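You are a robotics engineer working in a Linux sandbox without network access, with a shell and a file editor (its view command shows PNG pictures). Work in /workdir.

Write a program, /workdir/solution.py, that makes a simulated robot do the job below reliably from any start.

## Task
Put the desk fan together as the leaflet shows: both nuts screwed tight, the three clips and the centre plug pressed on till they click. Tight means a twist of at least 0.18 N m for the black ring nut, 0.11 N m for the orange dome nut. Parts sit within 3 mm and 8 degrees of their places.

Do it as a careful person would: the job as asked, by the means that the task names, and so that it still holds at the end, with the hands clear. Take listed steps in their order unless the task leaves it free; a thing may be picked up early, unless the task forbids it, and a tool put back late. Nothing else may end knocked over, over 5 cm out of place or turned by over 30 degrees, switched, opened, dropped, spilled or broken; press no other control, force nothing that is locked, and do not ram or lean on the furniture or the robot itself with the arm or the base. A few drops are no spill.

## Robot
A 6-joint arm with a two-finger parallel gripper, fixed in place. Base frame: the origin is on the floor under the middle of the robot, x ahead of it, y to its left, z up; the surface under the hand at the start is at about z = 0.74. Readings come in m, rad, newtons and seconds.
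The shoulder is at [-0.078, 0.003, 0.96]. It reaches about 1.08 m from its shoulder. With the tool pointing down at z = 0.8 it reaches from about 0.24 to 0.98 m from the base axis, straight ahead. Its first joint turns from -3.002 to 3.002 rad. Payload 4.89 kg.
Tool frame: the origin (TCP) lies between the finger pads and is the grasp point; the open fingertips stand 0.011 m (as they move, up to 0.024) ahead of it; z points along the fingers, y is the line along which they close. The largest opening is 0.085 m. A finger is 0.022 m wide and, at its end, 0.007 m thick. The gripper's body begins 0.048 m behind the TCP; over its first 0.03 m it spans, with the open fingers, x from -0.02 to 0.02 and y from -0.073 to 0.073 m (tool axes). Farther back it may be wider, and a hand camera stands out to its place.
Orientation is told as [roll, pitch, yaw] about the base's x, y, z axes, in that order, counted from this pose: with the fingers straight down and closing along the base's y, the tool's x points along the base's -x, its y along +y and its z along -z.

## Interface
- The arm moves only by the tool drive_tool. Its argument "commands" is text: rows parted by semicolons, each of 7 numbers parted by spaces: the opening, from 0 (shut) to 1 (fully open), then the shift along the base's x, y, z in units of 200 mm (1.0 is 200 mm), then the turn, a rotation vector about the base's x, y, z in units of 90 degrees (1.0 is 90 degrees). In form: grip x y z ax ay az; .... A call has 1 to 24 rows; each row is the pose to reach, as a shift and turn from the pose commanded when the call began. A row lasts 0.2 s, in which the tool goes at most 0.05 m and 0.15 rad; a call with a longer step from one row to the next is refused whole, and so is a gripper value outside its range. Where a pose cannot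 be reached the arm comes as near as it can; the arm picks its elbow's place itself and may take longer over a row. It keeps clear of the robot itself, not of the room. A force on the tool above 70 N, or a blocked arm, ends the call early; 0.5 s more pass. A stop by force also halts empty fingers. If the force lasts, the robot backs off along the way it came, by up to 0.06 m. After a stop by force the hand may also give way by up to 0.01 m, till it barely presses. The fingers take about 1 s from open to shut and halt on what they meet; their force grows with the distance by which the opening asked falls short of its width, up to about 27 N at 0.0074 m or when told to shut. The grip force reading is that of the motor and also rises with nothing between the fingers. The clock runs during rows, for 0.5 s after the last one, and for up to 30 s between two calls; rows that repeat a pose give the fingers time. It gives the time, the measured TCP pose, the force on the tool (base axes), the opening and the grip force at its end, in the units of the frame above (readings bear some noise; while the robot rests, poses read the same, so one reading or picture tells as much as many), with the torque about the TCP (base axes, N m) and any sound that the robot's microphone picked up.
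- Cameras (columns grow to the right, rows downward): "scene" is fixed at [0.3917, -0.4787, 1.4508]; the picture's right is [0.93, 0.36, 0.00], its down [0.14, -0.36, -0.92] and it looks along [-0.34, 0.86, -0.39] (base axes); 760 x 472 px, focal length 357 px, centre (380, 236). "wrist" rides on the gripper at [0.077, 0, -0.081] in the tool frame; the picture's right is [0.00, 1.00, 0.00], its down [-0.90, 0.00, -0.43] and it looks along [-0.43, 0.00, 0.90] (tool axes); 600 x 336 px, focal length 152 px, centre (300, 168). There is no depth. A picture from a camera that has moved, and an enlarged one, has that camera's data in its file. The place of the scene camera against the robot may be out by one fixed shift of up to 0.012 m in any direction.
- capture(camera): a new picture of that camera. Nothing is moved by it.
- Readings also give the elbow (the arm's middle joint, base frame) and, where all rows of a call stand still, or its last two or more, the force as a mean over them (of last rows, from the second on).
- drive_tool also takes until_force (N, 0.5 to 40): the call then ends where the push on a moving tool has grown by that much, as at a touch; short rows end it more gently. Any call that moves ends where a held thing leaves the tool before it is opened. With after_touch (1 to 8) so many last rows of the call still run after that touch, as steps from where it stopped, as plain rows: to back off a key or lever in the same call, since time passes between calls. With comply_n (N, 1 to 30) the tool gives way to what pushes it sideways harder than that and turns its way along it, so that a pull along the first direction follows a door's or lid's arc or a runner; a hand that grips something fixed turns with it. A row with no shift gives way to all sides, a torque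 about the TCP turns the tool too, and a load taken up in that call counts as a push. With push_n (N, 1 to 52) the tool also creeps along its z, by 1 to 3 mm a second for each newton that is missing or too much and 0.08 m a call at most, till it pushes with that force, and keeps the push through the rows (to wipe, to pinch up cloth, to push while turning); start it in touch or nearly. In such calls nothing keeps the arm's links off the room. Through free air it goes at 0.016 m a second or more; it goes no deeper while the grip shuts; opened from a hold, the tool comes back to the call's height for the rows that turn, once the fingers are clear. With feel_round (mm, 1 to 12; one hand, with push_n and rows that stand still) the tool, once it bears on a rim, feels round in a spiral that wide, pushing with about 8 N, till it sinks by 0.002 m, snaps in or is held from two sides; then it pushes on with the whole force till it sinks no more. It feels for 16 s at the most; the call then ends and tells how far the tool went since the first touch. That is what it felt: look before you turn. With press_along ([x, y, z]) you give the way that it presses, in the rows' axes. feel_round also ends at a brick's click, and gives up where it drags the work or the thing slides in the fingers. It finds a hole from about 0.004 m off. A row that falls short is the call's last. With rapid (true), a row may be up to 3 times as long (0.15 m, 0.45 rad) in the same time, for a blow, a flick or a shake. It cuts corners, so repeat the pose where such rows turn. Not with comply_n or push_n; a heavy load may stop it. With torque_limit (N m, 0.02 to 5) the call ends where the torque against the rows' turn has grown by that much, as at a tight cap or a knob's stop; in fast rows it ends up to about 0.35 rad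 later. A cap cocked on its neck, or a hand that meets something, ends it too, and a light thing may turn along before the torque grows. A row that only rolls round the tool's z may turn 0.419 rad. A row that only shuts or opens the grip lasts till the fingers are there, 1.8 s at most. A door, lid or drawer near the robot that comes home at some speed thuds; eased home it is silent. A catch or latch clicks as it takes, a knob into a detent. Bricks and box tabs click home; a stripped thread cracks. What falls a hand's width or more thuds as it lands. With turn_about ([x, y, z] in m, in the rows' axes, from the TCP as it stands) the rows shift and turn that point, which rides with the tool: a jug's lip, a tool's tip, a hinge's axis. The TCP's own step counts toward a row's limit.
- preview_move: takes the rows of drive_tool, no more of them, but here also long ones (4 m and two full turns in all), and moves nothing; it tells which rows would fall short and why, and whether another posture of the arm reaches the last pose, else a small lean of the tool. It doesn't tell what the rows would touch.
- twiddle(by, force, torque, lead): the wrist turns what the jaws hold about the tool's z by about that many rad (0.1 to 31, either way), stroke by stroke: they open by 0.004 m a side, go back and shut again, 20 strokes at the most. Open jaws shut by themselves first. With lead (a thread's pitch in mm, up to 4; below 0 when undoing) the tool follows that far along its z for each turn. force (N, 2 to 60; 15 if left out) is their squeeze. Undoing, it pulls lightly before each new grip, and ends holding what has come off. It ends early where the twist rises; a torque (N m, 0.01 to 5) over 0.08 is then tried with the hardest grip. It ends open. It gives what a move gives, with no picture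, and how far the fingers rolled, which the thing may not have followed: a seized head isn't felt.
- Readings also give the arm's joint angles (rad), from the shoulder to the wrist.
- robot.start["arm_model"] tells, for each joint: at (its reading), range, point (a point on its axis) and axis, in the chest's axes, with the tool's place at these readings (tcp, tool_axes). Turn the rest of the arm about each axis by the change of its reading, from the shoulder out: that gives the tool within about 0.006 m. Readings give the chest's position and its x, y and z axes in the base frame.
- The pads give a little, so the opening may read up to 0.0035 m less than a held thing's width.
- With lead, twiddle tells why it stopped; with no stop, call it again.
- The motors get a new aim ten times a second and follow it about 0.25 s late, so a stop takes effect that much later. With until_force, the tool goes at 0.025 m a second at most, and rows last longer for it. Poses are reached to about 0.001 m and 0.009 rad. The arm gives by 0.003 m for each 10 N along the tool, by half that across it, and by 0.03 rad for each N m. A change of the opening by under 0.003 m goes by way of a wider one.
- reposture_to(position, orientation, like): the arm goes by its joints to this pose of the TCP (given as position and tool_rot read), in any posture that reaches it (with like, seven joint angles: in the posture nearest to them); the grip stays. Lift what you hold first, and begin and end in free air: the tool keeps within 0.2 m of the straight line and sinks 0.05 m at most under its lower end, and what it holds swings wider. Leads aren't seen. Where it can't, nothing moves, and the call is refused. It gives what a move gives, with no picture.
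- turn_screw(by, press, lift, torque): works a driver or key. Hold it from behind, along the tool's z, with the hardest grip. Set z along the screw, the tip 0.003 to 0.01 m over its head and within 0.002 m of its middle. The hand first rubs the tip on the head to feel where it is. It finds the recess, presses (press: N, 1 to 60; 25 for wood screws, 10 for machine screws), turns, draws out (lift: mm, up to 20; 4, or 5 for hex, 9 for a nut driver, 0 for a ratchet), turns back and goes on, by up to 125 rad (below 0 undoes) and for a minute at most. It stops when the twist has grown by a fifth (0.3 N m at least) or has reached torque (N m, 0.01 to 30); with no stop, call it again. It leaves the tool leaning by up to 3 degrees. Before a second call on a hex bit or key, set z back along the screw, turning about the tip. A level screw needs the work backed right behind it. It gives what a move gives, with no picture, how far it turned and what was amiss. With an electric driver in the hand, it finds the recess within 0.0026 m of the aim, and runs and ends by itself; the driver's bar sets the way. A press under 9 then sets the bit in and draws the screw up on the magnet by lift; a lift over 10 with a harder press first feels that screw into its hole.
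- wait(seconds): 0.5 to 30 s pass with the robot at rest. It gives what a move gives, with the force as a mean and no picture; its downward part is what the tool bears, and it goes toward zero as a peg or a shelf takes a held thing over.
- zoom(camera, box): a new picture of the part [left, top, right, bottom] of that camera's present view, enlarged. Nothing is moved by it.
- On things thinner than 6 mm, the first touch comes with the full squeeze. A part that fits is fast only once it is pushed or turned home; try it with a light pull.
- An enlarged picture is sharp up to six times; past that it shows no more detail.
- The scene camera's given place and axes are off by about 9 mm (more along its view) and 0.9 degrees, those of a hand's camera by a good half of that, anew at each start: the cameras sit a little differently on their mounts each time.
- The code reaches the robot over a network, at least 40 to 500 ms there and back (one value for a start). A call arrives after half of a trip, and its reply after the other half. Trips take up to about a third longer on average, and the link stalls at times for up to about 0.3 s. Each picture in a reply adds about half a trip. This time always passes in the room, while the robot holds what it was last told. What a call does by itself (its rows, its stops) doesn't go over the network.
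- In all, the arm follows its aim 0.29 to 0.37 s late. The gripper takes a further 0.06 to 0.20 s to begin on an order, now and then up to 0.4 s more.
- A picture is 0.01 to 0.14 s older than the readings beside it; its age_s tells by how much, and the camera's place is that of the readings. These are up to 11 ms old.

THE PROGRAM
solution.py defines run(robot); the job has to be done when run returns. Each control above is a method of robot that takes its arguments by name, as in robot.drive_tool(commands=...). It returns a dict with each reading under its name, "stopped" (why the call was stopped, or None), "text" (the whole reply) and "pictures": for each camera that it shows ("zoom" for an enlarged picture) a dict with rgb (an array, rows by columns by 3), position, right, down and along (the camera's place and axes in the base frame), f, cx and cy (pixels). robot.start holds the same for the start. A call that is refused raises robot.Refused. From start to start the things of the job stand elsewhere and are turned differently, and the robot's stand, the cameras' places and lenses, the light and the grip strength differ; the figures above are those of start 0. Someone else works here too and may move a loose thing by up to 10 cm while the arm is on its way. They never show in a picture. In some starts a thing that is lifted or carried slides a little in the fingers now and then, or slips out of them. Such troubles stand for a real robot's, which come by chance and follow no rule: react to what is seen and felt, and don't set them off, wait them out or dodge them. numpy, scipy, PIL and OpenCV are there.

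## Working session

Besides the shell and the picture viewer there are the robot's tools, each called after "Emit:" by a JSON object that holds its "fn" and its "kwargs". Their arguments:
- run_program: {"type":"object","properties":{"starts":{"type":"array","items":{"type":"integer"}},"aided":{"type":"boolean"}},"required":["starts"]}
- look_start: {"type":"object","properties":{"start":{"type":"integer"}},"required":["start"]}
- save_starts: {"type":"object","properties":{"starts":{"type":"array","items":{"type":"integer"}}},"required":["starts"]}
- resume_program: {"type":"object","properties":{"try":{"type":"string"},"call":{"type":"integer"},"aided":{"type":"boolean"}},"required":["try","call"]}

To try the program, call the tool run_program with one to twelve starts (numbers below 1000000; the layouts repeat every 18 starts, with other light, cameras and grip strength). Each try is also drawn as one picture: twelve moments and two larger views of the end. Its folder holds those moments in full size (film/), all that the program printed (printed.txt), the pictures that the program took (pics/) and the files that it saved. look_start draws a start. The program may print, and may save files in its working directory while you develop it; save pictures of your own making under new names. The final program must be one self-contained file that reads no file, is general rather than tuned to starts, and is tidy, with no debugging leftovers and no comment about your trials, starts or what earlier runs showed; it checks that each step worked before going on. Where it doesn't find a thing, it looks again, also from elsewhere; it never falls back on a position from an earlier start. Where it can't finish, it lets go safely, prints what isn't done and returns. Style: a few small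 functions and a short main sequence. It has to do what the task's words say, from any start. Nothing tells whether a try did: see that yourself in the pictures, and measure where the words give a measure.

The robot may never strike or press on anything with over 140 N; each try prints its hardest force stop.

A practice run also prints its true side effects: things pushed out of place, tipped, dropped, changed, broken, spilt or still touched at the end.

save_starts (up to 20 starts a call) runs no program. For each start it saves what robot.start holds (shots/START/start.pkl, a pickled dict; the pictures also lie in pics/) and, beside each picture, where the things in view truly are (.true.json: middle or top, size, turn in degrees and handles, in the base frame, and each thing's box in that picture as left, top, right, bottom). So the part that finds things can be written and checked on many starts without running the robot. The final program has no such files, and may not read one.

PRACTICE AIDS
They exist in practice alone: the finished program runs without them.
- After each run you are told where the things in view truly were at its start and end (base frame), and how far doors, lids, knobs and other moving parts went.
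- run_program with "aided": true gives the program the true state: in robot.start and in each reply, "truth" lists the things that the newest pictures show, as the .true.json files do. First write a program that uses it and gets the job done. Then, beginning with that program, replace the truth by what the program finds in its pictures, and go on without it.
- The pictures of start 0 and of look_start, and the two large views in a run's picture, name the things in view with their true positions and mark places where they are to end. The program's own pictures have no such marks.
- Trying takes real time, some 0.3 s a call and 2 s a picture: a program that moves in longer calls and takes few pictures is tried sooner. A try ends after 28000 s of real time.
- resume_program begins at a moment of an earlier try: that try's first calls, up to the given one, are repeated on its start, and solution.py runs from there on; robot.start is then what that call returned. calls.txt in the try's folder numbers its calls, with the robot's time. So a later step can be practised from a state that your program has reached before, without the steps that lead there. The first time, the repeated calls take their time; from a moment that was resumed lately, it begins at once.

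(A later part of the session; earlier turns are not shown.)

Emit:
{"fn": "run_program", "kwargs": {"starts": [62,71,58,66,69,63,64,55,57,68,60,56]}}

```text
start 62: the program ran to its end; ended at 923 s after 327 calls; force stops 0; side effects: none; picture: runs/018_start62/film.png
truly, at the start (base frame, m): back guard middle [0.088, 0.662, 0.779], turned 20.0 degrees; blue rotor middle [-0.116, 0.494, 0.765], turned -178.0 degrees; front guard middle [0.475, 0.664, 0.774], turned 178.0 degrees; black ring nut middle [0.072, 0.486, 0.759], turned 84.0 degrees; orange dome nut middle [0.336, 0.425, 0.749], turned -135.0 degrees; teal stud clip middle [0.659, 0.434, 0.748], turned -168.0 degrees; teal stud clip middle [0.625, 0.533, 0.76], turned -57.0 degrees; teal stud clip middle [0.78, 0.584, 0.748], turned -139.0 degrees; teal centre plug middle [0.689, 0.524, 0.763], turned 136.0 degrees; fan body middle [0.3, 0.635, 0.812], turned 0.0 degrees; fan kit board middle [0.3, 0.62, 0.772], turned 0.0 degrees
truly, at the end (base frame, m): back guard middle [0.301, 0.576, 0.841], turned 0.0 degrees; blue rotor middle [0.135, 0.527, 0.765], turned 88.0 degrees; front guard middle [0.475, 0.664, 0.774], turned 177.0 degrees; black ring nut middle [0.3, 0.585, 0.824], turned 66.0 degrees; orange dome nut middle [0.336, 0.425, 0.749], turned -135.0 degrees; teal stud clip middle [0.659, 0.434, 0.748], turned -168.0 degrees; teal stud clip middle [0.625, 0.533, 0.76], turned -57.0 degrees; teal stud clip middle [0.78, 0.584, 0.748], turned -139.0 degrees; teal centre plug middle [0.689, 0.524, 0.763], turned 136.0 degrees; fan body middle [0.299, 0.635, 0.812], turned 0.0 degrees; fan kit board middle [0.3, 0.62, 0.772], turned 0.0 degrees; fan leaflet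 middle [0.3, 0.897, 0.873], turned 0.0 degrees
Stopped: the rotor did not go on. Not done: rotor, dome nut, front guard, clip, clip, clip, plug.

start 71: the program ran to its end; ended at 1054 s after 556 calls; force stops 0; side effects: none; picture: runs/018_start71/film.png
truly, at the start (base frame, m): back guard middle [0.138, 0.612, 0.779], turned 20.0 degrees; blue rotor middle [-0.062, 0.416, 0.765], turned -91.0 degrees; front guard middle [0.534, 0.603, 0.774], turned 94.0 degrees; black ring nut middle [-0.024, 0.532, 0.759], turned 13.0 degrees; orange dome nut middle [0.702, 0.641, 0.76], turned -46.0 degrees; teal stud clip middle [0.361, 0.434, 0.76], turned -122.0 degrees; teal stud clip middle [0.783, 0.505, 0.76], turned -175.0 degrees; teal stud clip middle [0.518, 0.382, 0.748], turned 22.0 degrees; teal centre plug middle [0.614, 0.395, 0.751], turned -56.0 degrees; fan body middle [0.35, 0.585, 0.812], turned 0.0 degrees
truly, at the end (base frame, m): back guard middle [0.351, 0.524, 0.841], turned 0.0 degrees; blue rotor middle [0.352, 0.53, 0.851], turned -134.0 degrees; front guard middle [0.358, 0.538, 0.876], turned 120.0 degrees; black ring nut middle [0.351, 0.533, 0.824], turned -19.0 degrees; teal stud clip middle [0.434, 0.582, 0.866], turned 129.0 degrees; teal stud clip middle [0.267, 0.581, 0.866], turned 57.0 degrees; teal stud clip middle [0.352, 0.437, 0.866], turned 92.0 degrees; teal centre plug middle [0.351, 0.534, 0.899], turned -98.0 degrees; fan body middle [0.35, 0.583, 0.812], turned 0.0 degrees; fan kit board middle [0.35, 0.57, 0.772], turned 0.0 degrees; fan leaflet middle [0.35, 0.847, 0.873], turned 0.0 degrees
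The fan is put together.

start 58: the program ran to its end; ended at 771 s after 407 calls; force stops 0; side effects: none; picture: runs/018_start58/film.png
truly, at the start (base frame, m): back guard middle [0.188, 0.662, 0.779], turned 20.0 degrees; blue rotor middle [-0.001, 0.45, 0.763], turned -89.0 degrees; front guard middle [0.613, 0.662, 0.774], turned -15.0 degrees; black ring nut middle [0.305, 0.415, 0.747], turned 22.0 degrees; orange dome nut middle [0.564, 0.423, 0.748], turned 71.0 degrees; teal centre plug middle [0.622, 0.437, 0.751], turned 170.0 degrees
truly, at the end (base frame, m): back guard middle [0.398, 0.575, 0.841], turned -2.0 degrees; blue rotor middle [0.401, 0.58, 0.851], turned -135.0 degrees; front guard middle [0.398, 0.575, 0.876], turned -2.0 degrees; black ring nut middle [0.399, 0.584, 0.824], turned -19.0 degrees; teal stud clip middle [0.317, 0.634, 0.866], turned -108.0 degrees; teal stud clip middle [0.484, 0.63, 0.866], turned 143.0 degrees; teal stud clip middle [0.396, 0.487, 0.866], turned 1.0 degrees; teal centre plug middle [0.398, 0.584, 0.899], turned 167.0 degrees; fan body middle [0.4, 0.634, 0.812], turned -1.0 degrees; fan kit board middle [0.4, 0.62, 0.772], turned 0.0 degrees; fan leaflet middle [0.366, 0.899, 0.873], turned -1.0 degrees
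The fan is put together.

start 66: the program ran to its end; ended at 454 s after 221 calls; force stops 0; side effects: rotor nut is still touched; picture: runs/018_start66/film.png
truly, at the start (base frame, m): back guard middle [0.238, 0.612, 0.779], turned 20.0 degrees; blue rotor middle [0.096, 0.494, 0.765], turned 0.0 degrees; front guard middle [0.706, 0.628, 0.774], turned 5.0 degrees; black ring nut middle [0.385, 0.43, 0.759], turned -80.0 degrees; orange dome nut middle [0.481, 0.713, 0.76], turned -157.0 degrees; teal stud clip middle [0.813, 0.356, 0.747], turned -4.0 degrees; teal stud clip middle [0.744, 0.365, 0.748], turned 14.0 degrees; teal stud clip middle [0.559, 0.427, 0.76], turned 144.0 degrees; teal centre plug middle [0.533, 0.376, 0.751], turned -150.0 degrees; fan body middle [0.45, 0.585, 0.812], turned 0.0 degrees; fan kit board middle [0.45, 0.57, 0.772], turned 0.0 degrees
truly, at the end (base frame, m): back guard middle [0.426, 0.453, 0.894], turned -9.0 degrees; blue rotor middle [0.431, 0.465, 0.904], turned -29.0 degrees; front guard middle [0.704, 0.627, 0.774], turned 5.0 degrees; black ring nut middle [0.428, 0.461, 0.877], turned -69.0 degrees; orange dome nut middle [0.427, 0.463, 0.933], turned 119.0 degrees; teal stud clip middle [0.813, 0.356, 0.747], turned -4.0 degrees; teal stud clip middle [0.744, 0.365, 0.748], turned 14.0 degrees; teal stud clip middle [0.557, 0.426, 0.76], turned 144.0 degrees; teal centre plug middle [0.533, 0.376, 0.751], turned -150.0 degrees; fan body middle [0.435, 0.511, 0.864], turned -8.0 degrees; fan kit board middle [0.448, 0.569, 0.772], turned 0.0 degrees; fan leaflet middle [0.45, 0.847, 0.873], turned 0.0 degrees
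Stopped: row 2 steps farther than a row can; nothing moved. Not done: dome nut, front guard, clip, clip, clip, plug.
CRASH ^^^^^^
  File "solution.py", line 441, in move
    self.rows(path([self.pose, *goals, goals[-1]], step, turn))
    ~~~~~~~~~^^^^^^^^^^^^^^^^^^^^^^^^^^^^^^^^^^^^^^^^^^^^^^^^^^
  File "solution.py", line 436, in rows
    self.note(self.robot.drive_tool(commands=commands, **options))
              ~~~~~~~~~~~~~~~~~~~~~^^^^^^^^^^^^^^^^^^^^^^^^^^^^^^
    return self._answer()
           ~~~~~~~~~~~~^^
Refused: row 2 steps farther than a row can; nothing moved

start 69: the program ran to its end; ended at 936 s after 419 calls; force stops 0; side effects: none; picture: runs/018_start69/film.png
truly, at the start (base frame, m): back guard middle [0.83, -0.318, 0.779], turned -115.0 degrees; blue rotor middle [0.92, -0.075, 0.763], turned 32.0 degrees; front guard middle [0.555, -0.584, 0.774], turned -141.0 degrees; black ring nut middle [0.501, -0.372, 0.759], turned -117.0 degrees; orange dome nut middle [0.263, -0.559, 0.748], turned -153.0 degrees; teal stud clip middle [0.38, -0.463, 0.747], turned -132.0 degrees; teal stud clip middle [0.382, -0.431, 0.748], turned 92.0 degrees; teal stud clip middle [0.393, -0.735, 0.76], turned -139.0 degrees; teal centre plug middle [0.341, -0.78, 0.751], turned 48.0 degrees; fan body middle [0.661, -0.449, 0.812], turned -135.0 degrees; fan kit board middle [0.651, -0.438, 0.772], turned -135.0 degrees
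truly, at the end (base frame, m): back guard middle [0.622, -0.407, 0.841], turned -137.0 degrees; blue rotor middle [0.632, -0.413, 0.851], turned -65.0 degrees; front guard middle [0.623, -0.408, 0.876], turned -137.0 degrees; black ring nut middle [0.628, -0.413, 0.824], turned -106.0 degrees; teal stud clip middle [0.563, -0.343, 0.866], turned 112.0 degrees; teal stud clip middle [0.6, -0.506, 0.866], turned -129.0 degrees; teal stud clip middle [0.722, -0.392, 0.866], turned 138.0 degrees; teal centre plug middle [0.629, -0.414, 0.899], turned 128.0 degrees; fan body middle [0.662, -0.45, 0.812], turned -137.0 degrees; fan kit board middle [0.651, -0.438, 0.772], turned -135.0 degrees; fan leaflet middle [0.846, -0.634, 0.873], turned -135.0 degrees
The fan is put together.

start 63: the program ran to its end; ended at 832 s after 367 calls; force stops 0; side effects: none; picture: runs/018_start63/film.png
truly, at the start (base frame, m): back guard middle [0.238, 0.612, 0.779], turned 20.0 degrees; blue rotor middle [0.023, 0.426, 0.765], turned 12.0 degrees; front guard middle [0.689, 0.599, 0.774], turned 102.0 degrees; black ring nut middle [0.245, 0.44, 0.759], turned 43.0 degrees; orange dome nut middle [0.531, 0.705, 0.76], turned -166.0 degrees; teal stud clip middle [0.861, 0.583, 0.76], turned 168.0 degrees; teal stud clip middle [0.465, 0.443, 0.76], turned 106.0 degrees; teal stud clip middle [0.53, 0.517, 0.76], turned 152.0 degrees; teal centre plug middle [0.623, 0.416, 0.763], turned 142.0 degrees
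truly, at the end (base frame, m): back guard middle [0.448, 0.526, 0.841], turned -2.0 degrees; blue rotor middle [0.452, 0.537, 0.851], turned -29.0 degrees; front guard middle [0.611, 0.663, 0.774], turned -128.0 degrees; black ring nut middle [0.449, 0.534, 0.824], turned 44.0 degrees; orange dome nut middle [0.449, 0.534, 0.873], turned 42.0 degrees; teal stud clip middle [0.534, 0.58, 0.866], turned -81.0 degrees; teal stud clip middle [0.445, 0.438, 0.866], turned -81.0 degrees; teal centre plug middle [0.623, 0.416, 0.763], turned 141.0 degrees; fan body middle [0.45, 0.584, 0.812], turned -2.0 degrees; fan kit board middle [0.45, 0.57, 0.772], turned 0.0 degrees; fan leaflet middle [0.45, 0.847, 0.873], turned 0.0 degrees
Stopped: the front guard is not where it should be. Not done: clip, plug.

start 64: the program ran to its end; ended at 694 s after 387 calls; force stops 0; side effects: none; picture: runs/018_start64/film.png
truly, at the start (base frame, m): back guard middle [0.188, 0.662, 0.779], turned 20.0 degrees; blue rotor middle [0.046, 0.544, 0.765], turned 0.0 degrees; front guard middle [0.577, 0.665, 0.774], turned 80.0 degrees; black ring nut middle [0.504, 0.427, 0.747], turned 117.0 degrees; orange dome nut middle [0.346, 0.473, 0.76], turned -58.0 degrees; teal stud clip middle [0.386, 0.488, 0.76], turned -38.0 degrees; teal stud clip middle [0.429, 0.498, 0.76], turned -136.0 degrees; teal centre plug middle [0.799, 0.635, 0.763], turned -92.0 degrees
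truly, at the end (base frame, m): back guard middle [0.402, 0.575, 0.841], turned 1.0 degrees; blue rotor middle [0.404, 0.586, 0.851], turned -28.0 degrees; front guard middle [0.409, 0.588, 0.876], turned 121.0 degrees; black ring nut middle [0.401, 0.583, 0.824], turned 96.0 degrees; teal stud clip middle [0.402, 0.487, 0.866], turned 29.0 degrees; teal stud clip middle [0.485, 0.633, 0.866], turned 35.0 degrees; teal stud clip middle [0.317, 0.631, 0.866], turned 128.0 degrees; teal centre plug middle [0.402, 0.584, 0.899], turned -85.0 degrees; fan body middle [0.401, 0.633, 0.812], turned 1.0 degrees; fan kit board middle [0.4, 0.62, 0.772], turned 0.0 degrees; fan leaflet middle [0.4, 0.897, 0.873], turned 0.0 degrees
The fan is put together.

start 55: the program ran to its end; ended at 726 s after 389 calls; force stops 0; side effects: none; picture: runs/018_start55/film.png
truly, at the start (base frame, m): back guard middle [0.47, 0.638, 0.779], turned -40.0 degrees; blue rotor middle [0.23, 0.53, 0.76], turned -156.0 degrees; front guard middle [0.76, 0.317, 0.774], turned -60.0 degrees; black ring nut middle [0.322, 0.427, 0.747], turned 171.0 degrees; orange dome nut middle [0.687, 0.112, 0.76], turned 165.0 degrees; teal stud clip middle [0.548, 0.302, 0.76], turned 143.0 degrees; teal centre plug middle [0.566, 0.18, 0.751], turned 143.0 degrees
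truly, at the end (base frame, m): back guard middle [0.548, 0.406, 0.841], turned -45.0 degrees; blue rotor middle [0.552, 0.409, 0.851], turned 170.0 degrees; front guard middle [0.547, 0.406, 0.876], turned -45.0 degrees; black ring nut middle [0.554, 0.412, 0.824], turned 160.0 degrees; teal stud clip middle [0.486, 0.344, 0.866], turned 121.0 degrees; teal stud clip middle [0.529, 0.505, 0.866], turned 148.0 degrees; teal stud clip middle [0.647, 0.387, 0.866], turned -58.0 degrees; teal centre plug middle [0.553, 0.412, 0.899], turned 160.0 degrees; fan body middle [0.589, 0.448, 0.812], turned -45.0 degrees; fan kit board middle [0.58, 0.438, 0.772], turned -45.0 degrees; fan leaflet middle [0.775, 0.634, 0.873], turned -45.0 degrees
The fan is put together.

start 57: the program ran to its end; ended at 159 s after 74 calls; force stops 0; side effects: none; picture: runs/018_start57/film.png
truly, at the start (base frame, m): back guard middle [0.53, 0.476, 0.779], turned -25.0 degrees; blue rotor middle [0.28, 0.415, 0.759], turned -50.0 degrees; front guard middle [0.863, 0.157, 0.774], turned 140.0 degrees; black ring nut middle [0.518, 0.163, 0.747], turned 51.0 degrees; orange dome nut middle [0.822, -0.055, 0.76], turned 123.0 degrees; teal centre plug middle [0.694, -0.016, 0.751], turned 108.0 degrees
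truly, at the end (base frame, m): back guard middle [0.62, 0.266, 0.841], turned -45.0 degrees; blue rotor middle [0.28, 0.415, 0.759], turned -50.0 degrees; front guard middle [0.863, 0.157, 0.774], turned 140.0 degrees; black ring nut middle [0.518, 0.163, 0.747], turned 51.0 degrees; orange dome nut middle [0.822, -0.055, 0.76], turned 123.0 degrees; teal stud clip middle [0.629, 0.122, 0.76], turned -49.0 degrees; teal stud clip middle [0.785, -0.023, 0.76], turned 64.0 degrees; teal stud clip middle [0.709, 0.182, 0.76], turned -106.0 degrees; teal centre plug middle [0.694, -0.016, 0.751], turned 108.0 degrees; fan body middle [0.661, 0.308, 0.812], turned -45.0 degrees; fan kit board middle [0.651, 0.297, 0.772], turned -45.0 degrees
Stopped: row 1 steps farther than a row can; nothing moved. Not done: ring nut, rotor, dome nut, front guard, clip, clip, clip, plug.

start 68: the program ran to its end; ended at 625 s after 331 calls; force stops 0; side effects: none; picture: runs/018_start68/film.png
truly, at the start (base frame, m): back guard middle [0.657, 0.013, 0.779], turned 6.0 degrees; blue rotor middle [0.535, 0.243, 0.765], turned 45.0 degrees; front guard middle [0.662, -0.413, 0.774], turned -105.0 degrees; black ring nut middle [0.486, -0.318, 0.759], turned 145.0 degrees; orange dome nut middle [0.433, -0.46, 0.748], turned 149.0 degrees; teal stud clip middle [0.546, -0.613, 0.76], turned -152.0 degrees; teal stud clip middle [0.619, -0.667, 0.748], turned -56.0 degrees; teal stud clip middle [0.674, -0.606, 0.76], turned -73.0 degrees; teal centre plug middle [0.499, -0.59, 0.763], turned 16.0 degrees; fan body middle [0.635, -0.2, 0.812], turned -90.0 degrees; fan kit board middle [0.62, -0.2, 0.772], turned -90.0 degrees; fan leaflet middle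 [0.897, -0.207, 0.873], turned -90.0 degrees
truly, at the end (base frame, m): back guard middle [0.589, -0.206, 0.841], turned 28.0 degrees; blue rotor middle [0.586, -0.194, 0.851], turned -9.0 degrees; front guard middle [0.577, -0.197, 0.876], turned -92.0 degrees; black ring nut middle [0.584, -0.198, 0.824], turned 107.0 degrees; teal stud clip middle [0.63, -0.283, 0.866], turned -20.0 degrees; teal stud clip middle [0.488, -0.195, 0.866], turned 4.0 degrees; teal stud clip middle [0.635, -0.116, 0.866], turned -144.0 degrees; teal centre plug middle [0.585, -0.198, 0.899], turned 39.0 degrees; fan body middle [0.634, -0.2, 0.812], turned -92.0 degrees; fan kit board middle [0.62, -0.2, 0.772], turned -90.0 degrees; fan leaflet middle [0.897, -0.207, 0.873], turned -90.0 degrees
The fan is put together.

start 60: the program ran to its end; ended at 932 s after 398 calls; force stops 0; side effects: none; picture: runs/018_start60/film.png
truly, at the start (base frame, m): back guard middle [0.088, 0.612, 0.779], turned 20.0 degrees; blue rotor middle [-0.054, 0.494, 0.765], turned 0.0 degrees; front guard middle [0.508, 0.611, 0.774], turned 112.0 degrees; black ring nut middle [0.324, 0.398, 0.755], turned 142.0 degrees; orange dome nut middle [0.224, 0.428, 0.76], turned -103.0 degrees; teal stud clip middle [0.482, 0.431, 0.76], turned 43.0 degrees; teal stud clip middle [0.581, 0.393, 0.748], turned -54.0 degrees; teal stud clip middle [0.436, 0.379, 0.748], turned -115.0 degrees; teal centre plug middle [0.725, 0.466, 0.763], turned 69.0 degrees; fan body middle [0.3, 0.585, 0.812], turned 0.0 degrees; fan kit board middle [0.3, 0.57, 0.772], turned 0.0 degrees
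truly, at the end (base frame, m): back guard middle [0.302, 0.528, 0.841], turned 2.0 degrees; blue rotor middle [0.305, 0.539, 0.851], turned -38.0 degrees; front guard middle [0.309, 0.542, 0.876], turned 122.0 degrees; black ring nut middle [0.302, 0.536, 0.824], turned 139.0 degrees; teal stud clip middle [0.217, 0.582, 0.866], turned -13.0 degrees; teal stud clip middle [0.305, 0.44, 0.866], turned -35.0 degrees; teal stud clip middle [0.384, 0.587, 0.866], turned 70.0 degrees; teal centre plug middle [0.302, 0.537, 0.899], turned 94.0 degrees; fan body middle [0.3, 0.586, 0.812], turned 2.0 degrees; fan kit board middle [0.3, 0.57, 0.772], turned 0.0 degrees; fan leaflet middle [0.278, 0.849, 0.873], turned -1.0 degrees
The fan is put together.

start 56: the program ran to its end; ended at 787 s after 426 calls; force stops 0; side effects: none; picture: runs/018_start56/film.png
truly, at the start (base frame, m): back guard middle [0.188, 0.612, 0.779], turned 20.0 degrees; blue rotor middle [0.119, 0.378, 0.757], turned 159.0 degrees; front guard middle [0.568, 0.622, 0.774], turned -90.0 degrees; black ring nut middle [0.254, 0.368, 0.747], turned -22.0 degrees; orange dome nut middle [0.832, 0.482, 0.76], turned -91.0 degrees; teal stud clip middle [0.422, 0.427, 0.76], turned 61.0 degrees; teal centre plug middle [0.808, 0.59, 0.763], turned 78.0 degrees; fan body middle [0.4, 0.585, 0.812], turned 0.0 degrees; fan kit board middle [0.4, 0.57, 0.772], turned 0.0 degrees
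truly, at the end (base frame, m): back guard middle [0.398, 0.526, 0.841], turned -1.0 degrees; blue rotor middle [0.396, 0.533, 0.851], turned 143.0 degrees; front guard middle [0.392, 0.539, 0.876], turned -121.0 degrees; black ring nut middle [0.399, 0.535, 0.824], turned -17.0 degrees; teal stud clip middle [0.396, 0.439, 0.866], turned 117.0 degrees; teal stud clip middle [0.316, 0.585, 0.866], turned -3.0 degrees; teal stud clip middle [0.483, 0.581, 0.866], turned -30.0 degrees; teal centre plug middle [0.399, 0.535, 0.899], turned 93.0 degrees; fan body middle [0.4, 0.585, 0.812], turned -1.0 degrees; fan kit board middle [0.4, 0.57, 0.772], turned 0.0 degrees; fan leaflet middle [0.4, 0.847, 0.873], turned 0.0 degrees
The fan is put together.
```

```bash
cd /workdir; cp solution.py dev/sol_018.py; W=1300 python3 dev/an.py 018
```

```text
018_start55 L1 t726 picks 11: 70 set_down; 294 !heard: thud/stopped in row 14: the held thing left the to; 294 rotor p[231. 536.1 748. ] tilt[ 9.9 -9.2] yaw67.8 LOST w0.0002; 294 rotor p[231. 536.1 748. ] tilt[ 9.9 -9.2] yaw67.8 insert False; 294 rotor p[231. 536.1 748. ] tilt[ 9.9 -9.2] yaw67.8 put_on False; 305 survey => The fan is put together.
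018_start56 L2 t787 picks 10: 67 set_down; 660 survey; 715 survey => The fan is put together.
018_start57 L3 t159 picks 2: 154 !out of reach, approached as far as the arm ca; 156 !out of reach, approached as far as the arm ca; 157 !out of reach, approached as far as the arm ca => Stopped: row 1 steps farther than a row can; nothing moved. Not done: 
018_start58 L4 t771 picks 12: 328 dome nut p[563.8 422.7 739.7] tilt[0. 0.] yaw-5.5 slid [-2  0  2  4]; 522 set_down; 531 clip p[723. 400. 746.7] tilt[-84. -33.5] yaw33.3 put_on False; 689 plug p[616.6 434.2 742.1] tilt[-15.9 29.7] yaw6.5 pick False; 689 plug p[616.6 434.2 742.1] tilt[-15.9 29.7] yaw6.5 put_on False; 711 plug p[616.7 434.2 742.1] tilt[-15.7 29.5] yaw3.4 pick False; 711 plug p[616.7 434.2 742.1] tilt[-15.7 29.5] yaw3.4 put_on False; 754 press plug p[398.5 583.9 888. ] tilt[0. 0.] yaw88.9 => The fan is put together.
018_start60 L6 t932 picks 11: 116 set_down; 226 !out of reach, approached as far as the arm ca; 237 !out of reach, approached as far as the arm ca; 237 ring nut p[480.1 319.7 739.6] tilt[-0. 0.] yaw-0.8 pick False; 237 ring nut p[480.1 319.7 739.6] tilt[-0. 0.] yaw-0.8 put_on False; 302 ring nut p[479.9 319.5 739.3] tilt[0. 0.] yaw18.7 slid [ 2  0 -1 -1]; 653 survey => The fan is put together.
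018_start62 L8 t923 picks 14: 308 !stopped in row 18: the held thing left the to; 308 rotor p[-115. 497.3 752.3] tilt[0. 0.1] yaw45.1 LOST w0.0; 308 rotor p[-115. 497.3 752.3] tilt[0. 0.1] yaw45.1 insert False; 308 rotor p[-115. 497.3 752.3] tilt[0. 0.1] yaw45.1 put_on False; 320 survey; 378 rotor p[130.7 524.4 778.5] tilt[-172.5 51.3] yaw-113.3 pick False; 378 rotor p[130.7 524.4 778.5] tilt[-172.5 51.3] yaw-113.3 put_on False; 426 rotor p[131. 524.3 778.6] tilt[ -6.9 -179.7] yaw95.3 pick False; 426 rotor p[131. 524.3 778.6] tilt[ -6.9 -179.7] yaw95.3 put_on False; 486 rotor p[131. 524.5 778.9] tilt[-133.3 120.5] yaw-164.4 pick False; 486 rotor p[131. 524.5 778.9] tilt[-133.3 120.5] yaw-164.4 put_on False; 538 rotor p[131.1 523.9 778.7] tilt[-54. 171.5] yaw-153.1 pick False; 538 rotor p[131.1 523.9 778.7] tilt[-54. 171.5] yaw-153.1 put_on False; 588 rotor p[131.1 524.2 778.8] tilt[ 93.9 153.4] yaw108.7 pick False; 588 rotor p[131.1 524.2 778.8] tilt[ 93.9 153.4] yaw108.7 put_on False; 644 rotor p[131.5 524.8 778.8] tilt[-112.7 140.2] yaw-110.3 pick False; 644 rotor p[131.5 524.8 778.8] tilt[-112.7 140.2] yaw-110.3 put_on False; 699 rotor p[131.7 524.7 778.4] tilt[-169.4 59.8] yaw-46.7 pick False; 699 rotor p[131.7 524.7 778.4] tilt[-169.4 59.8] yaw-46.7 put_on False; 750 rotor p[131.7 524.7 778.8] tilt[-52.3 => Stopped: the rotor did not go on. Not done: rotor, dome nut, front gua
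018_start63 L9 t831 picks 10: 86 set_down; 120 clip p[530.1 517.4 752.1] tilt[0. 0.] yaw-14.2 pick False; 172 set_down; 686 !stopped in row 12: the held thing left the to; 686 front guard p[584.1 604.4 751.7] tilt[ 0.1 -0.1] yaw11.8 LOST w0.0002; 686 front guard p[584.1 604.4 751.7] tilt[ 0.1 -0.1] yaw11.8 insert False; 686 front guard p[584.1 604.4 751.7] tilt[ 0.1 -0.1] yaw11.8 put_on False => Stopped: the front guard is not where it should be. Not done: clip, pl
018_start64 L10 t694 picks 12: 68 set_down; 99 set_down; 130 set_down; 507 front guard p[568.5 666.8 751.6] tilt[ 0. -0.] yaw110.4 slid [-4  0  2  4] => The fan is put together.
018_start66 L12 t452 picks 6: 78 set_down; 392 dome nut p[481. 712.2 751.3] tilt[0. 0.] yaw0.8 slid [ 0  0 -2 12]; 395 dome nut p[481. 712.2 751.3] tilt[0. 0.] yaw0.8 slid [-4  0  4 -4]; 403 dome nut p[481. 712.2 751.3] tilt[0. 0.] yaw0.8 slid [ 4  0 -6  7]; 403 dome nut p[481. 712.2 751.3] tilt[0. 0.] yaw0.8 insert False; 403 set_down; 406 !stopped in row 6: the held thing left the too; 406 dome nut p[481. 712.2 751.3] tilt[0. 0.] yaw0.8 LOST w0.0; 410 dome nut p[481. 712.2 751.3] tilt[0. 0.] yaw0.8 set_down False; 410 dome nut p[481. 712.2 751.3] tilt[0. 0.] yaw0.8 put_on False; 452 set_down; 452 set_down => Refused: row 2 steps farther than a row can; nothing moved
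018_start68 L14 t624 picks 9: 75 back guard p[656.1 22.6 751.8] tilt[ 0. -0.2] yaw36.5 slid [0 1 7 0]; 609 plug p[ 499.2 -589.5 752. ] tilt[0. 0.] yaw-1.4 slid [0 0 3 0] => The fan is put together.
018_start69 L15 t936 picks 13: 84 set_down; 123 !stopped in row 5: the held thing left the too; 127 back guard p[ 838.1 -321.5 751.8] tilt[-0.1 0.2] yaw34.9 LOST w0.0; 127 back guard p[ 838.1 -321.5 751.8] tilt[-0.1 0.2] yaw34.9 insert False; 127 back guard p[ 838.1 -321.5 751.8] tilt[-0.1 0.2] yaw34.9 put_on False; 178 survey; 654 front guard p[ 561.2 -590.2 751.9] tilt[0. 0.1] yaw9.0 slid [-3 -1  0  4]; 687 clip p[ 382.1 -431.3 740.1] tilt[0. 0.] yaw1.3 pick False; 687 clip p[ 382.1 -431.3 740.1] tilt[0. 0.] yaw1.3 put_on False; 715 set_down; 728 clip p[ 386.4 -468.4 746.6] tilt[-60.7 -65.8] yaw7.0 put_on False => The fan is put together.
018_start71 L17 t1054 picks 22: 70 set_down; 73 !stopped in row 10: the held thing left the to; 73 clip p[361.4 433.8 751.7] tilt[0. 0.] yaw-1.5 LOST w0.0; 76 clip p[361.4 433.8 751.7] tilt[0. 0.] yaw-1.5 set_down False; 76 survey; 345 set_down; 349 dome nut p[702.8 640.4 751.2] tilt[0. 0.] yaw0.8 slid [ 2  0 -2 -2]; 354 dome nut p[702.8 640.4 751.2] tilt[0. 0.] yaw0.8 put_on False; 542 clip p[517.9 381.8 755.4] tilt[ -27.6 -177.4] yaw-7.2 pick False; 542 clip p[517.9 381.8 755.4] tilt[ -27.6 -177.4] yaw-7.2 put_on False; 565 clip p[517.9 381.6 755.4] tilt[ 143.3 -106.8] yaw102.0 pick False; 565 clip p[517.9 381.6 755.4] tilt[ 143.3 -106.8] yaw102.0 put_on False; 588 clip p[517.7 381.6 755.7] tilt[-125. -128.8] yaw-102.3 pick False; 588 clip p[517.7 381.6 755.7] tilt[-125. -128.8] yaw-102.3 put_on False; 614 clip p[517.9 381.8 755.6] tilt[ -56.5 -170.1] yaw-44.8 pick False; 614 clip p[517.9 381.8 755.6] tilt[ -56.5 -170.1] yaw-44.8 put_on False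; 638 clip p[518. 381.7 755.7] tilt[ 92.6 -154. ] yaw66.1 pick False; 638 clip p[518. 381.7 755.7] tilt[ 92.6 -154. ] yaw66.1 put_on False; 668 set_down; 678 clip p[517.7 381.8 755.7] tilt[-135.1 118.7] yaw100.3 put_on False; 704 set_down; 712 clip p[533.7 341.4 746. ] tilt[-79.4 -33.6] yaw32.1 put_on False; 779 set_down; 789 clip p[457. 341.7 746.3] tilt[-15.2 -85.1] yaw => The fan is put together.
```

```bash
cd /workdir && python3 dev/lg.py 018_start57 120 200 f; echo; tail -22 runs/018_start57/log.txt | cut -c1-330; tail -8 runs/018_start57/calls.txt | cut -c1-250
```

```text
121 ring nut [28, 29] 0.54 p[517.6 162.9 739.9] tilt[-1 -0.8] yaw-0.2
121 < plan p[499.3 152.5 753.5] lean[30 -52] yaw-150 0.0505 skew 60
154 ! p[458.4 129.7 861.5] lean[20 -34] yaw-133 w 0.0503 out of reach, approached as far as the arm can: row 8 (row 8: the a
154 moved 30 0.4
154 ring nut [28, 29, 30] 0.52 p[517.7 163 739.8] tilt[-0.3 -1.5] yaw-0.9
156 ! p[459.3 129.5 859.3] lean[20 -34] yaw-133 w 0.0503 out of reach, approached as far as the arm can: row 2 (row 2: the a
157 ! p[459.3 129.5 859.3] lean[20 -34] yaw-133 w 0.0503 out of reach, approached as far as the arm can: row 2 (row 2: the a
159 mount [3.2 -2.8 -2.2 2.9 1.5 -7 ]

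  110  > mount ring nut
  110   > line_up ring nut
  112    moved 26 0.5
  112    fit back guard [26] 0.80 p[626.2 273.1 813.5] tilt[-0.1 -0. ] yaw104.6  0.1s
  112   > put_on ring nut False
  112    > locate ring nut False
  116     moved 27 0.4
  116     spots 27 ring :2.2(516 163) rotor:1.7(279 417) dome :2.4(820 -53),0.6(900 241) front:0.5(551 136) clip:1.1(625 123),1.0(785 -23),0.9(709 181) plug:2.2(693 -16)
  116     moved 28 0.4
  121     fit ring nut [28, 29] 0.58 p[517.5 162.9 740. ] tilt[-1.  -0.5] yaw1.1 [57.5 63.4] 0.7s
  121     fit ring nut [28, 29] 0.58 p[517.5 162.9 739.9] tilt[-1.6 -0.5] yaw0.6 [57.6 66.2] 0.3s
  121     fit ring nut [28, 29] 0.54 p[517.6 162.9 739.9] tilt[-1.  -0.8] yaw-0.2 [54.2 65.2] 0.7s
  121    < locate (p[517.5 163.  739.9] tilt[0. 0.] yaw-0.2, ())
  121    > pick ring nut p[517.5 163.  739.9] tilt[0. 0.] yaw-0.2
  121     > plan_grasp ring nut p[517.5 163.  739.9] tilt[0. 0.] yaw-0.2
  121     < plan_grasp p[499.3 152.5 753.5] lean[ 30. -52.] yaw-150 0.0505 skew 60
  154     ! p[458.4 129.7 861.5] lean[ 20. -34.] yaw-133 w 0.0503 out of reach, approached as far as the arm can: row 8 (row 8: the arm would meet the robot's body; short by 0.004 m and 0.052 rad)
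  154     moved 30 0.4
  154     fit ring nut [28, 29, 30] 0.52 p[517.7 163.  739.8] tilt[-0.3 -1.5] yaw-0.9 [52.4 64.8 60.3] 0.1s
  156     ! p[459.3 129.5 859.3] lean[ 20. -34.] yaw-133 w 0.0503 out of reach, approached as far as the arm can: row 2 (row 2: the arm would meet the robot's body; short by 0.005 m and 0.017 rad)
  157     ! p[459.3 129.5 859.3] lean[ 20. -34.] yaw-133 w 0.0503 out of reach, approached as far as the arm can: row 2 (row 2: the arm would meet the robot's body; short by 0.006 m and 0.017 rad)
  159  mount [ 3.2 -2.8 -2.2  2.9  1.5 -7. ]
66 116.3 s zoom
67 121.3 s drive_tool
68 121.5 s zoom
69 154.1 s drive_tool
70 154.4 s zoom
71 155.9 s drive_tool
72 157.2 s drive_tool
73 158.9 s drive_tool
```

```bash
cd /workdir && python3 dev/lg.py 018_start66 360 460 f
```

```text
376 dome nut [59, 60, 61] 0.72 p[481.4 712.4 751.6] tilt[0.7 -1.1] yaw0.4
382 moved 62 0.6
382 dome nut [62] 0.58 p[481 712.7 751.1] tilt[-0.4 -0.7] yaw-0.1
382 < grip T w 0.0274 [-2.8 -0.1 28.9] skew 15.7
388 moved 63 0.4
388 dome nut [63] 0.67 p[451.6 535.1 883.8] tilt[-0.9 -0.9] yaw-21.3
388 < grip T w 0.0274 [-2.8 -0.2 28.9] skew 15.7
392 ! p[453.5 535.1 899.9] lean[-9 13] yaw40 w 0.0257 FORCE
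392 dome nut [64] 0.52 p[448.8 532.7 871.5] tilt[0 0] yaw-20.8
392 < grip T w 0.0257 [-3 -0.4 27 ] skew 28.2
395 moved 65 0.3
395 dome nut [65] 0.31 p[449.1 534.5 878.7] tilt[0 0] yaw-20.5
395 < grip T w 0.0257 [-6.8 -0.3 31.5] skew 24.0
401 ! p[456.6 537 905.6] lean[-13 20] yaw40 w 0.0257 FORCE
401 moved 66 0.4
401 dome nut [66] 0.54 p[450.7 533.9 873.9] tilt[1.1 0.8] yaw-20.3
401 < grip T w 0.0257 [-6.8 -0.1 31.5] skew 24.0
403 moved 67 0.4
403 dome nut [67] 0.53 p[449.4 532.6 877.5] tilt[0.3 0.2] yaw-20.4
403 < grip T w 0.0257 [-2.6 -0.6 25.7] skew 31.1
403 < insert False
403 > set_down
406 ! p[395.3 513.8 914.2] lean[-4 21] yaw17 w 0.0 LEFT
406 < grip False w 0.0 [-2.6 -0.6 25.7] skew 31.1
410 < set_down False
410 < put_on False
410 > put_on dome nut T
410 > seen_on_fan dome nut
413 moved 68 0.5
416 moved 69 0.6
420 dome nut [69, 70] 0.25 p[508.6 482.7 855.7] tilt[-43.7 -65.8] yaw1.2
430 moved 72 0.9
430 dome nut [71, 72] 0.52 p[449.7 528.8 888.9] tilt[163.2 67.2] yaw42.5
430 < plan p[445.1 514.9 894.7] lean[54 -19] yaw74 0.04 skew 120
438 moved 73 0.5
438 dome nut [71, 72, 73] 0.50 p[449.8 528.7 889.2] tilt[151.8 91.2] yaw59.8
448 moved 74 0.5
448 dome nut [74] 0.69 p[449.4 528.5 889 ] tilt[147.2 97.7] yaw64.9
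448 < grip T w 0.0275 [-3 0.5 16.4] skew 120.9
452 > set_down
452 > set_down
452 Traceback (most recent call last):
  File "solution.py", line 1341, in run
    mount(arm, bench, name)
    ~~~~~^^^^^^^^^^^^^^^^^^
  File "solution.py", line 1370, in g
    try: r = f(*a, **k)
             ~^^^^^^^^^
  File "solution.py", line 1293, in mount
    if not put_on(arm, bench, name, astray, failed):
           ~~~~~~^^^^^^^^^^^^^^^^^^^^^^^^^^^^^^^^^^
  File "solution.py", line 1370, in g
    try: r = f(*a, **k)
             ~^^^^^^^^^
  File "solution.py", line 1281, in put_on
    set_down(arm, bench)
    ~~~~~~~~^^^^^^^^^^^^
  File "solution.py", line 1370, in g
    try: r = f(*a, **k)
             ~^^^^^^^^^
  File "solution.py", line 1116, in set_down
    travel(arm, bench, goal.shifted(0.015 * Z))
    ~~~~~~^^^^^^^^^^^^^^^^^^^^^^^^^^^^^^^^^^^^^
  File "solution.py", line 760, in travel
    arm.move(*ends, goal, step=0.03 if arm.held else 0.045)
    ~~~~~~~~^^^^^^^^^^^^^^^^^^^^^^^^^^^^^^^^^^^^^^^^^^^^^^^
  File "solution.py", line 441, in move
    self.rows(path([self.pose, *goals, goals[-1]], step, turn))
    ~~~~~~~~~^^^^^^^^^^^^^^^^^^^^^^^^^^^^^^^^^^^^^^^^^^^^^^^^^^
  File "solution.py", line 436, in rows
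    self.note(self.robot.drive_tool(commands=commands, **options))
              ~~~~~~~~~~~~~~~~~~~~~^^^^^^^^^^^^^^^^^^^^^^^^^^^^^^
    return self._answer()
           ~~~~~~~~~~~~^^
Refused: row 2 steps farther than a row can; nothing moved

During handling of the above exception, another exception occurred:

Traceback (most recent call last):
  File "solution.py", line 1408, in run
    try: (globals().get('test') or _run)(robot)
         ~~~~~~~~~~~~~~~~~~~~~~~~~~~~~~~^^^^^^^
  File "solution.py", line 1349, in run
    set_down(arm, bench)
    ~~~~~~~~^^^^^^^^^^^^
  File "solution.py", line 1370, in g
    try: r = f(*a, **k)
             ~^^^^^^^^^
  File "solution.py", line 1116, in set_down
    travel(arm, bench, goal.shifted(0.015 * Z))
    ~~~~~~^^^^^^^^^^^^^^^^^^^^^^^^^^^^^^^^^^^^^
  File "solution.py", line 760, in travel
    arm.move(*ends, goal, step=0.03 if arm.held else 0.045)
    ~~~~~~~~^^^^^^^^^^^^^^^^^^^^^^^^^^^^^^^^^^^^^^^^^^^^^^^
  File "solution.py", line 441, in move
    self.rows(path([self.pose, *goals, goals[-1]], step, turn))
    ~~~~~~~~~^^^^^^^^^^^^^^^^^^^^^^^^^^^^^^^^^^^^^^^^^^^^^^^^^^
  File "solution.py", line 436, in rows
    self.note(self.robot.drive_tool(commands=commands, **options))
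              ~~~~~~~~~~~~~~~~~~~~~^^^^^^^^^^^^^^^^^^^^^^^^^^^^^^
Refused: row 2 steps farther than a row can; nothing moved

452 mount [1.5 -2 -0.2 -9.5 0.5 -2.5]
```

```bash
cd /workdir && cat dev/ov.py; python3 dev/ov.py 018_start66 62 63 64 65 66 67 70 74
```

```text
#!/usr/bin/env python3
# ov.py RUN ids... [raw] -> overlays of the last fit in those views
exec(open('/workdir/dev/dbg2.py').read())
ims=[]; raw='raw' in sys.argv
for a in [x for x in sys.argv[1:] if x!='raw']:
    if not a.isdigit(): V=run_views(a); F=run_fits(a); continue
    i=int(a); f=[f for f in F if i in f[1]]; v=V[i]
    if f and not v.wide:
        f=f[-1]; sh=SHAPES[f[0]]; im=overlay(v,sh,f[6],1.0,168); print(i,f[0],round(f[5],2),show(f[6]))
        if raw:
            c=v.project(f[6].at(sh.middle)).astype(int); r=np.pad(v.rgb.astype(np.uint8),((168,168),(168,168),(0,0))); c=np.clip(c,0,np.array(r.shape[1::-1])-336); im=r[c[1]:c[1]+336,c[0]:c[0]+336].copy()
    else: im=v.rgb.astype(np.uint8).copy()
    im=np.ascontiguousarray(im); cv2.putText(im,a,(4,18),0,.6,(255,255,0),2); ims.append(im)
save(ims,min(len(ims),max(1,1800//max(i.shape[1] for i in ims))))
62 dome nut 0.58 p[481.04 712.72 751.11] tilt[-0.4 -0.7] yaw-0.1
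63 dome nut 0.67 p[451.62 535.15 883.83] tilt[-0.9 -0.9] yaw-21.3
64 dome nut 0.52 p[448.76 532.73 871.53] tilt[0. 0.] yaw-20.8
65 dome nut 0.31 p[449.08 534.52 878.67] tilt[0. 0.] yaw-20.5
66 dome nut 0.54 p[450.71 533.86 873.93] tilt[1.1 0.8] yaw-20.3
67 dome nut 0.53 p[449.41 532.64 877.54] tilt[0.3 0.2] yaw-20.4
70 dome nut 0.25 p[508.56 482.71 855.7 ] tilt[-43.7 -65.8] yaw1.2
74 dome nut 0.69 p[449.37 528.47 889.04] tilt[147.2  97.7] yaw64.9
```

View /tmp/m.png

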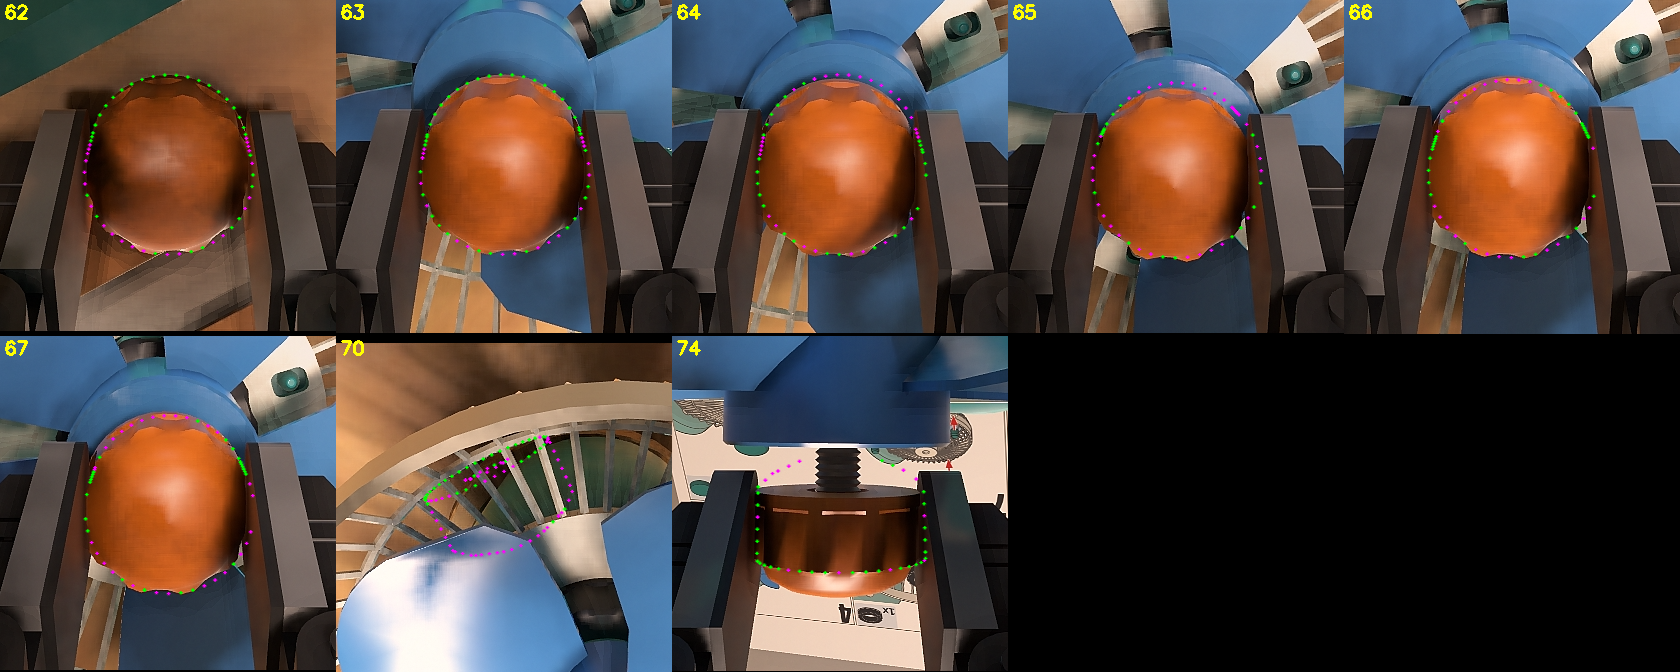

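```bash
cd /workdir && python3 dev/lg.py 018_start63 672 832 f | cut -c1-130; python3 dev/ov.py 018_start66 71 72 73 raw
```

```text
674 moved 95 0.4
674 front guard [93, 94, 95] 0.69 p[584.1 604.3 751.8] tilt[0 -0.1] yaw11.8
680 moved 96 0.6
680 front guard [96] 0.52 p[584.5 604.1 752.1] tilt[0 0] yaw11.7
680 < grip T w 0.0419 [0.4 -0.1 56.9] skew -0.6
686 ! p[455.7 537.6 951.1] lean[0 -0] yaw61 w 0.0002 LEFT
686 < grip False w 0.0002 [0.4 -0.1 56.9] skew -0.6
686 < insert False
686 < put_on False
686 > put_on front guard T
686 > seen_on_fan front guard
689 moved 97 0.4
692 moved 98 0.6
698 moved 99 0.5
698 front guard [98, 99] 0.46 p[448 535 852.4] tilt[-0.1 -0.4] yaw27.6
698 < put_on T
703 front guard [100] 0.42 p[447.9 534.7 852.8] tilt[0.4 -0.5] yaw147.4
703 > mount clip
706 moved 101 0.6
706 front guard [101] 0.45 p[447.9 535.1 853.4] tilt[-0.1 -0.3] yaw147.5
706 > put_on clip False
710 moved 102 0.6
710 moved 103 0.7
716 moved 104 0.3
716 clip [103, 104] 0.69 p[662.7 350.6 739.6] tilt[-0.5 -0.6] yaw-0.2
716 < plan p[659.8 349.7 767.9] lean[0 0] yaw20 0.0263 skew -0
723 moved 105 0.5
723 clip [103, 104, 105] 0.70 p[662.6 350.7 739.7] tilt[-0.5 0.2] yaw0.1
730 moved 106 0.3
730 clip [106] 0.66 p[662.7 350.6 739.8] tilt[0 0] yaw0.1
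730 < grip T w 0.0141 [-3.2 0 28.8] skew -0.6
737 moved 107 0.5
737 clip [107] 0.70 p[445.4 437.8 912.9] tilt[-0.2 0 ] yaw67.3
737 < grip T w 0.0141 [-3.2 0.1 28.8] skew -0.7
747 ! p[442.6 435.1 890.7] lean[0 -0] yaw87 w 0.0141 FORCE
747 moved 108 0.4
747 clip [108] 0.69 p[442.6 438.6 862 ] tilt[0 0] yaw67.3
747 < grip T w 0.0141 [-3.1 0.1 28.8] skew -0.8
751 ! p[443.7 434.8 886.4] lean[0 -0] yaw87 w 0.0141 heard: snap
754 < put_on T
758 moved 109 0.4
758 clip [109] 0.70 p[444 438.2 857.9] tilt[-1 0.2] yaw87.5
758 > mount clip
761 moved 110 0.4
761 front guard [110] 0.43 p[448.1 535.2 853.5] tilt[-0.1 -0 ] yaw147.9
761 > put_on clip False
765 moved 111 0.7
765 moved 112 0.8
771 moved 113 0.6
771 clip [112, 113] 0.75 p[511.4 350.4 740.1] tilt[-0 -0.7] yaw9.8
771 < plan p[508.5 349.3 768.4] lean[0 0] yaw20 0.0263 skew -0
781 clip [112, 113, 114] 0.72 p[511.3 350.4 740 ] tilt[0.2 -0.1] yaw9.9
788 moved 115 0.7
788 clip [115] 0.68 p[511 350.1 740.3] tilt[-0.4 -0.1] yaw9.8
788 < grip T w 0.0139 [-2.5 -0.1 28.5] skew -0.3
799 moved 116 0.5
799 clip [116] 0.63 p[533.4 580.1 907.8] tilt[0 0] yaw-172.4
799 < grip T w 0.0139 [-2.5 -0 28.5] skew -0.4
809 ! p[536.7 580.9 886.6] lean[-0 0] yaw198 w 0.0139 heard: snap / FORCE
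812 < put_on T
815 clip [117] 0.73 p[533.5 580.3 857.2] tilt[1.5 -2.3] yaw87.9
815 > mount clip
819 moved 118 0.5
819 front guard [118] 0.38 p[448.5 535 853.5] tilt[0 -0.2] yaw147.4
824 moved 119 0.4
824 front guard [119] 0.38 p[448.6 535.5 853.5] tilt[-0.1 -0.1] yaw148.4
829 front guard [120] 0.38 p[448.5 534.9 853.5] tilt[0 -0.2] yaw147.3
831 mount [1.4 1.5 -3.2 1.8 8.8 0.8]
71 dome nut 0.5 p[449.77 528.73 889.16] tilt[151.8  91.2] yaw59.8
72 dome nut 0.5 p[449.77 528.73 889.16] tilt[151.8  91.2] yaw59.8
73 dome nut 0.5 p[449.77 528.73 889.16] tilt[151.8  91.2] yaw59.8
```

View /tmp/m.png

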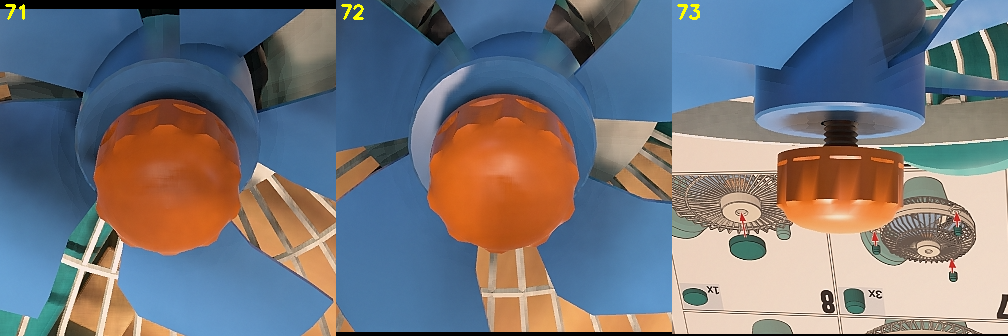

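```bash
cd /workdir && python3 dev/lg.py 018_start62 300 380 f | cut -c1-130 | grep -v moved; echo; python3 dev/lg.py 018_start71 520 800 | sed 's/[0-9]* moved [0-9]* [0-9.]*; //g' | cut -c1-2600; echo;  python3 dev/lg.py 018_start71 322 356 f| grep -v moved
```

```text
301 rotor [46] 0.73 p[-114.8 497.4 752 ] tilt[-0.2 -0.1] yaw50.9
301 < grip T w 0.0351 [0.4 0.1 43 ] skew -0.1
308 ! p[222.9 568 930.6] lean[-0 0] yaw63 w 0.0 LEFT
308 < grip False w 0.0 [0.4 0.1 43 ] skew -0.1
308 < insert False
308 < put_on False
308 > put_on rotor T
308 > seen_on_fan rotor
320 rotor [48, 49] 0.00 p[285 572.3 872.2] tilt[29 -22] yaw62.1
352 rotor [55, 56] 0.49 p[130.7 524.4 778.5] tilt[-172.5 51.3] yaw-113.3
352 < plan p[129.8 521.6 776 ] lean[0 -0] yaw73 0.049 skew 180
373 rotor [55, 56, 57] 0.45 p[130.6 524.3 778.5] tilt[-142.4 109.7] yaw-155.4
375 ! p[129.6 522.1 796.3] lean[0 0] yaw74 w 0.0483 FORCE
378 < pick False
378 < put_on False
378 > put_on rotor T
378 > seen_on_fan rotor

526 < plan p[515 363.3 754.2] lean[59 -9] yaw81 0.0263 skew 120; 539 ! z772.3 FORCE; 542 < pick False; 542 < put_on False; 542 > put_on clip False; 550 < plan p[528.1 366 754.4] lean[49 33] yaw123 0.0263 skew 120; 562 ! z772.9 FORCE; 565 < pick False; 565 < put_on False; 565 > put_on clip False; 574 < plan p[503.3 374.6 759.1] lean[20 -40] yaw26 0.0263 skew 135; 585 ! z764.7 FORCE; 588 < pick False; 588 < put_on False; 591 > put_on clip False; 598 < plan p[533.3 376.7 758.8] lean[14 43] yaw162 0.0263 skew 135; 611 ! z764.4 FORCE; 614 < pick False; 614 < put_on False; 614 > put_on clip False; 622 < plan p[510.2 367.6 759.1] lean[39 -22] yaw61 0.0263 skew 135; 635 ! z764.8 FORCE; 638 < pick False; 638 < put_on False; 638 > put_on clip False; 646 < plan p[515.9 393.6 763.3] lean[-28 -4] yaw-81 0.0263 skew 152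; 664 ! p[515.6 394.2 766 ] lean[-28 -4] yaw-81 w 0.0263 FORCE; 666 < grip T w 0.0138 [-6 -0.1 15.4] skew 152.0; 668 > set_down; 673 < grip T w 0.0138 [-6 0.1 15.4] skew 152.0; 676 ! z761.2 FORCE; 678 < set_down T; 678 < put_on False; 682 > put_on clip False; 689 < plan p[528.1 354.5 765.7] lean[-8 -3] yaw-67 0.0263 skew 78; 701 < grip T w 0.0141 [-11 -0.2 21.7] skew 78.0; 704 > set_down; 707 < grip T w 0.0141 [-11.1 -0 21.7] skew 77.9; 710 ! z761.2 FORCE; 712 < set_down T; 712 < put_on False; 712 > put_on clip False; 721 < plan p[528.7 345.4 768.1] lean[0 0] yaw20 0.0263 skew 0; 732 < grip T w 0.0141 [-2.8 -0.1 28.4] skew -0.0; 738 < grip T w 0.0141 [-2.8 -0.1 28.4] skew -0.1; 748 ! z886.1 heard: snap / FORCE; 750 < put_on T; 753 > mount clip; 755 > put_on clip False; 763 < plan p[442.8 344.2 766 ] lean[-1 -8] yaw-10 0.0263 skew 78; 777 < grip T w 0.0145 [-10.8 -0.1 20.9] skew 78.2; 779 > set_down; 783 < grip T w 0.0145 [-10.8 -0.1 20.9] skew 78.3; 786 ! z761.8 FORCE; 789 < set_down T; 789 < put_on False; 789 > put_on clip False; 797 < plan p[438.5 345 768.2] lean[0 0] yaw30 0.0263 skew 0

323 rotor [61] 0.72 p[351.3 533.2 838 ] tilt[-0 -0.1] yaw161.9
323 > put_on dome nut False
332 dome nut [63, 64] 0.73 p[702.3 640.6 751.3] tilt[1.3 3.5] yaw0.8
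332 < plan p[702.8 640.4 777.9] lean[0 0] yaw40 0.04 skew 0
339 dome nut [63, 64, 65] 0.73 p[702.3 640.5 751.4] tilt[-0.2 2.9] yaw0.2
343 dome nut [66] 0.58 p[702.6 640.6 751.7] tilt[0 0] yaw0.1
343 < grip T w 0.0265 [-1.6 0.2 26.6] skew 30.6
345 > set_down
349 dome nut [67] 0.51 p[651.2 500.4 765.3] tilt[0.5 0.4] yaw-99.7
349 < grip T w 0.0265 [0.1 0.2 24.3] skew 28.3
351 ! p[656.6 489.1 781.4] lean[27 15] yaw-60 w 0.0265 FORCE
354 < set_down T
354 < put_on False
354 > put_on dome nut False
```

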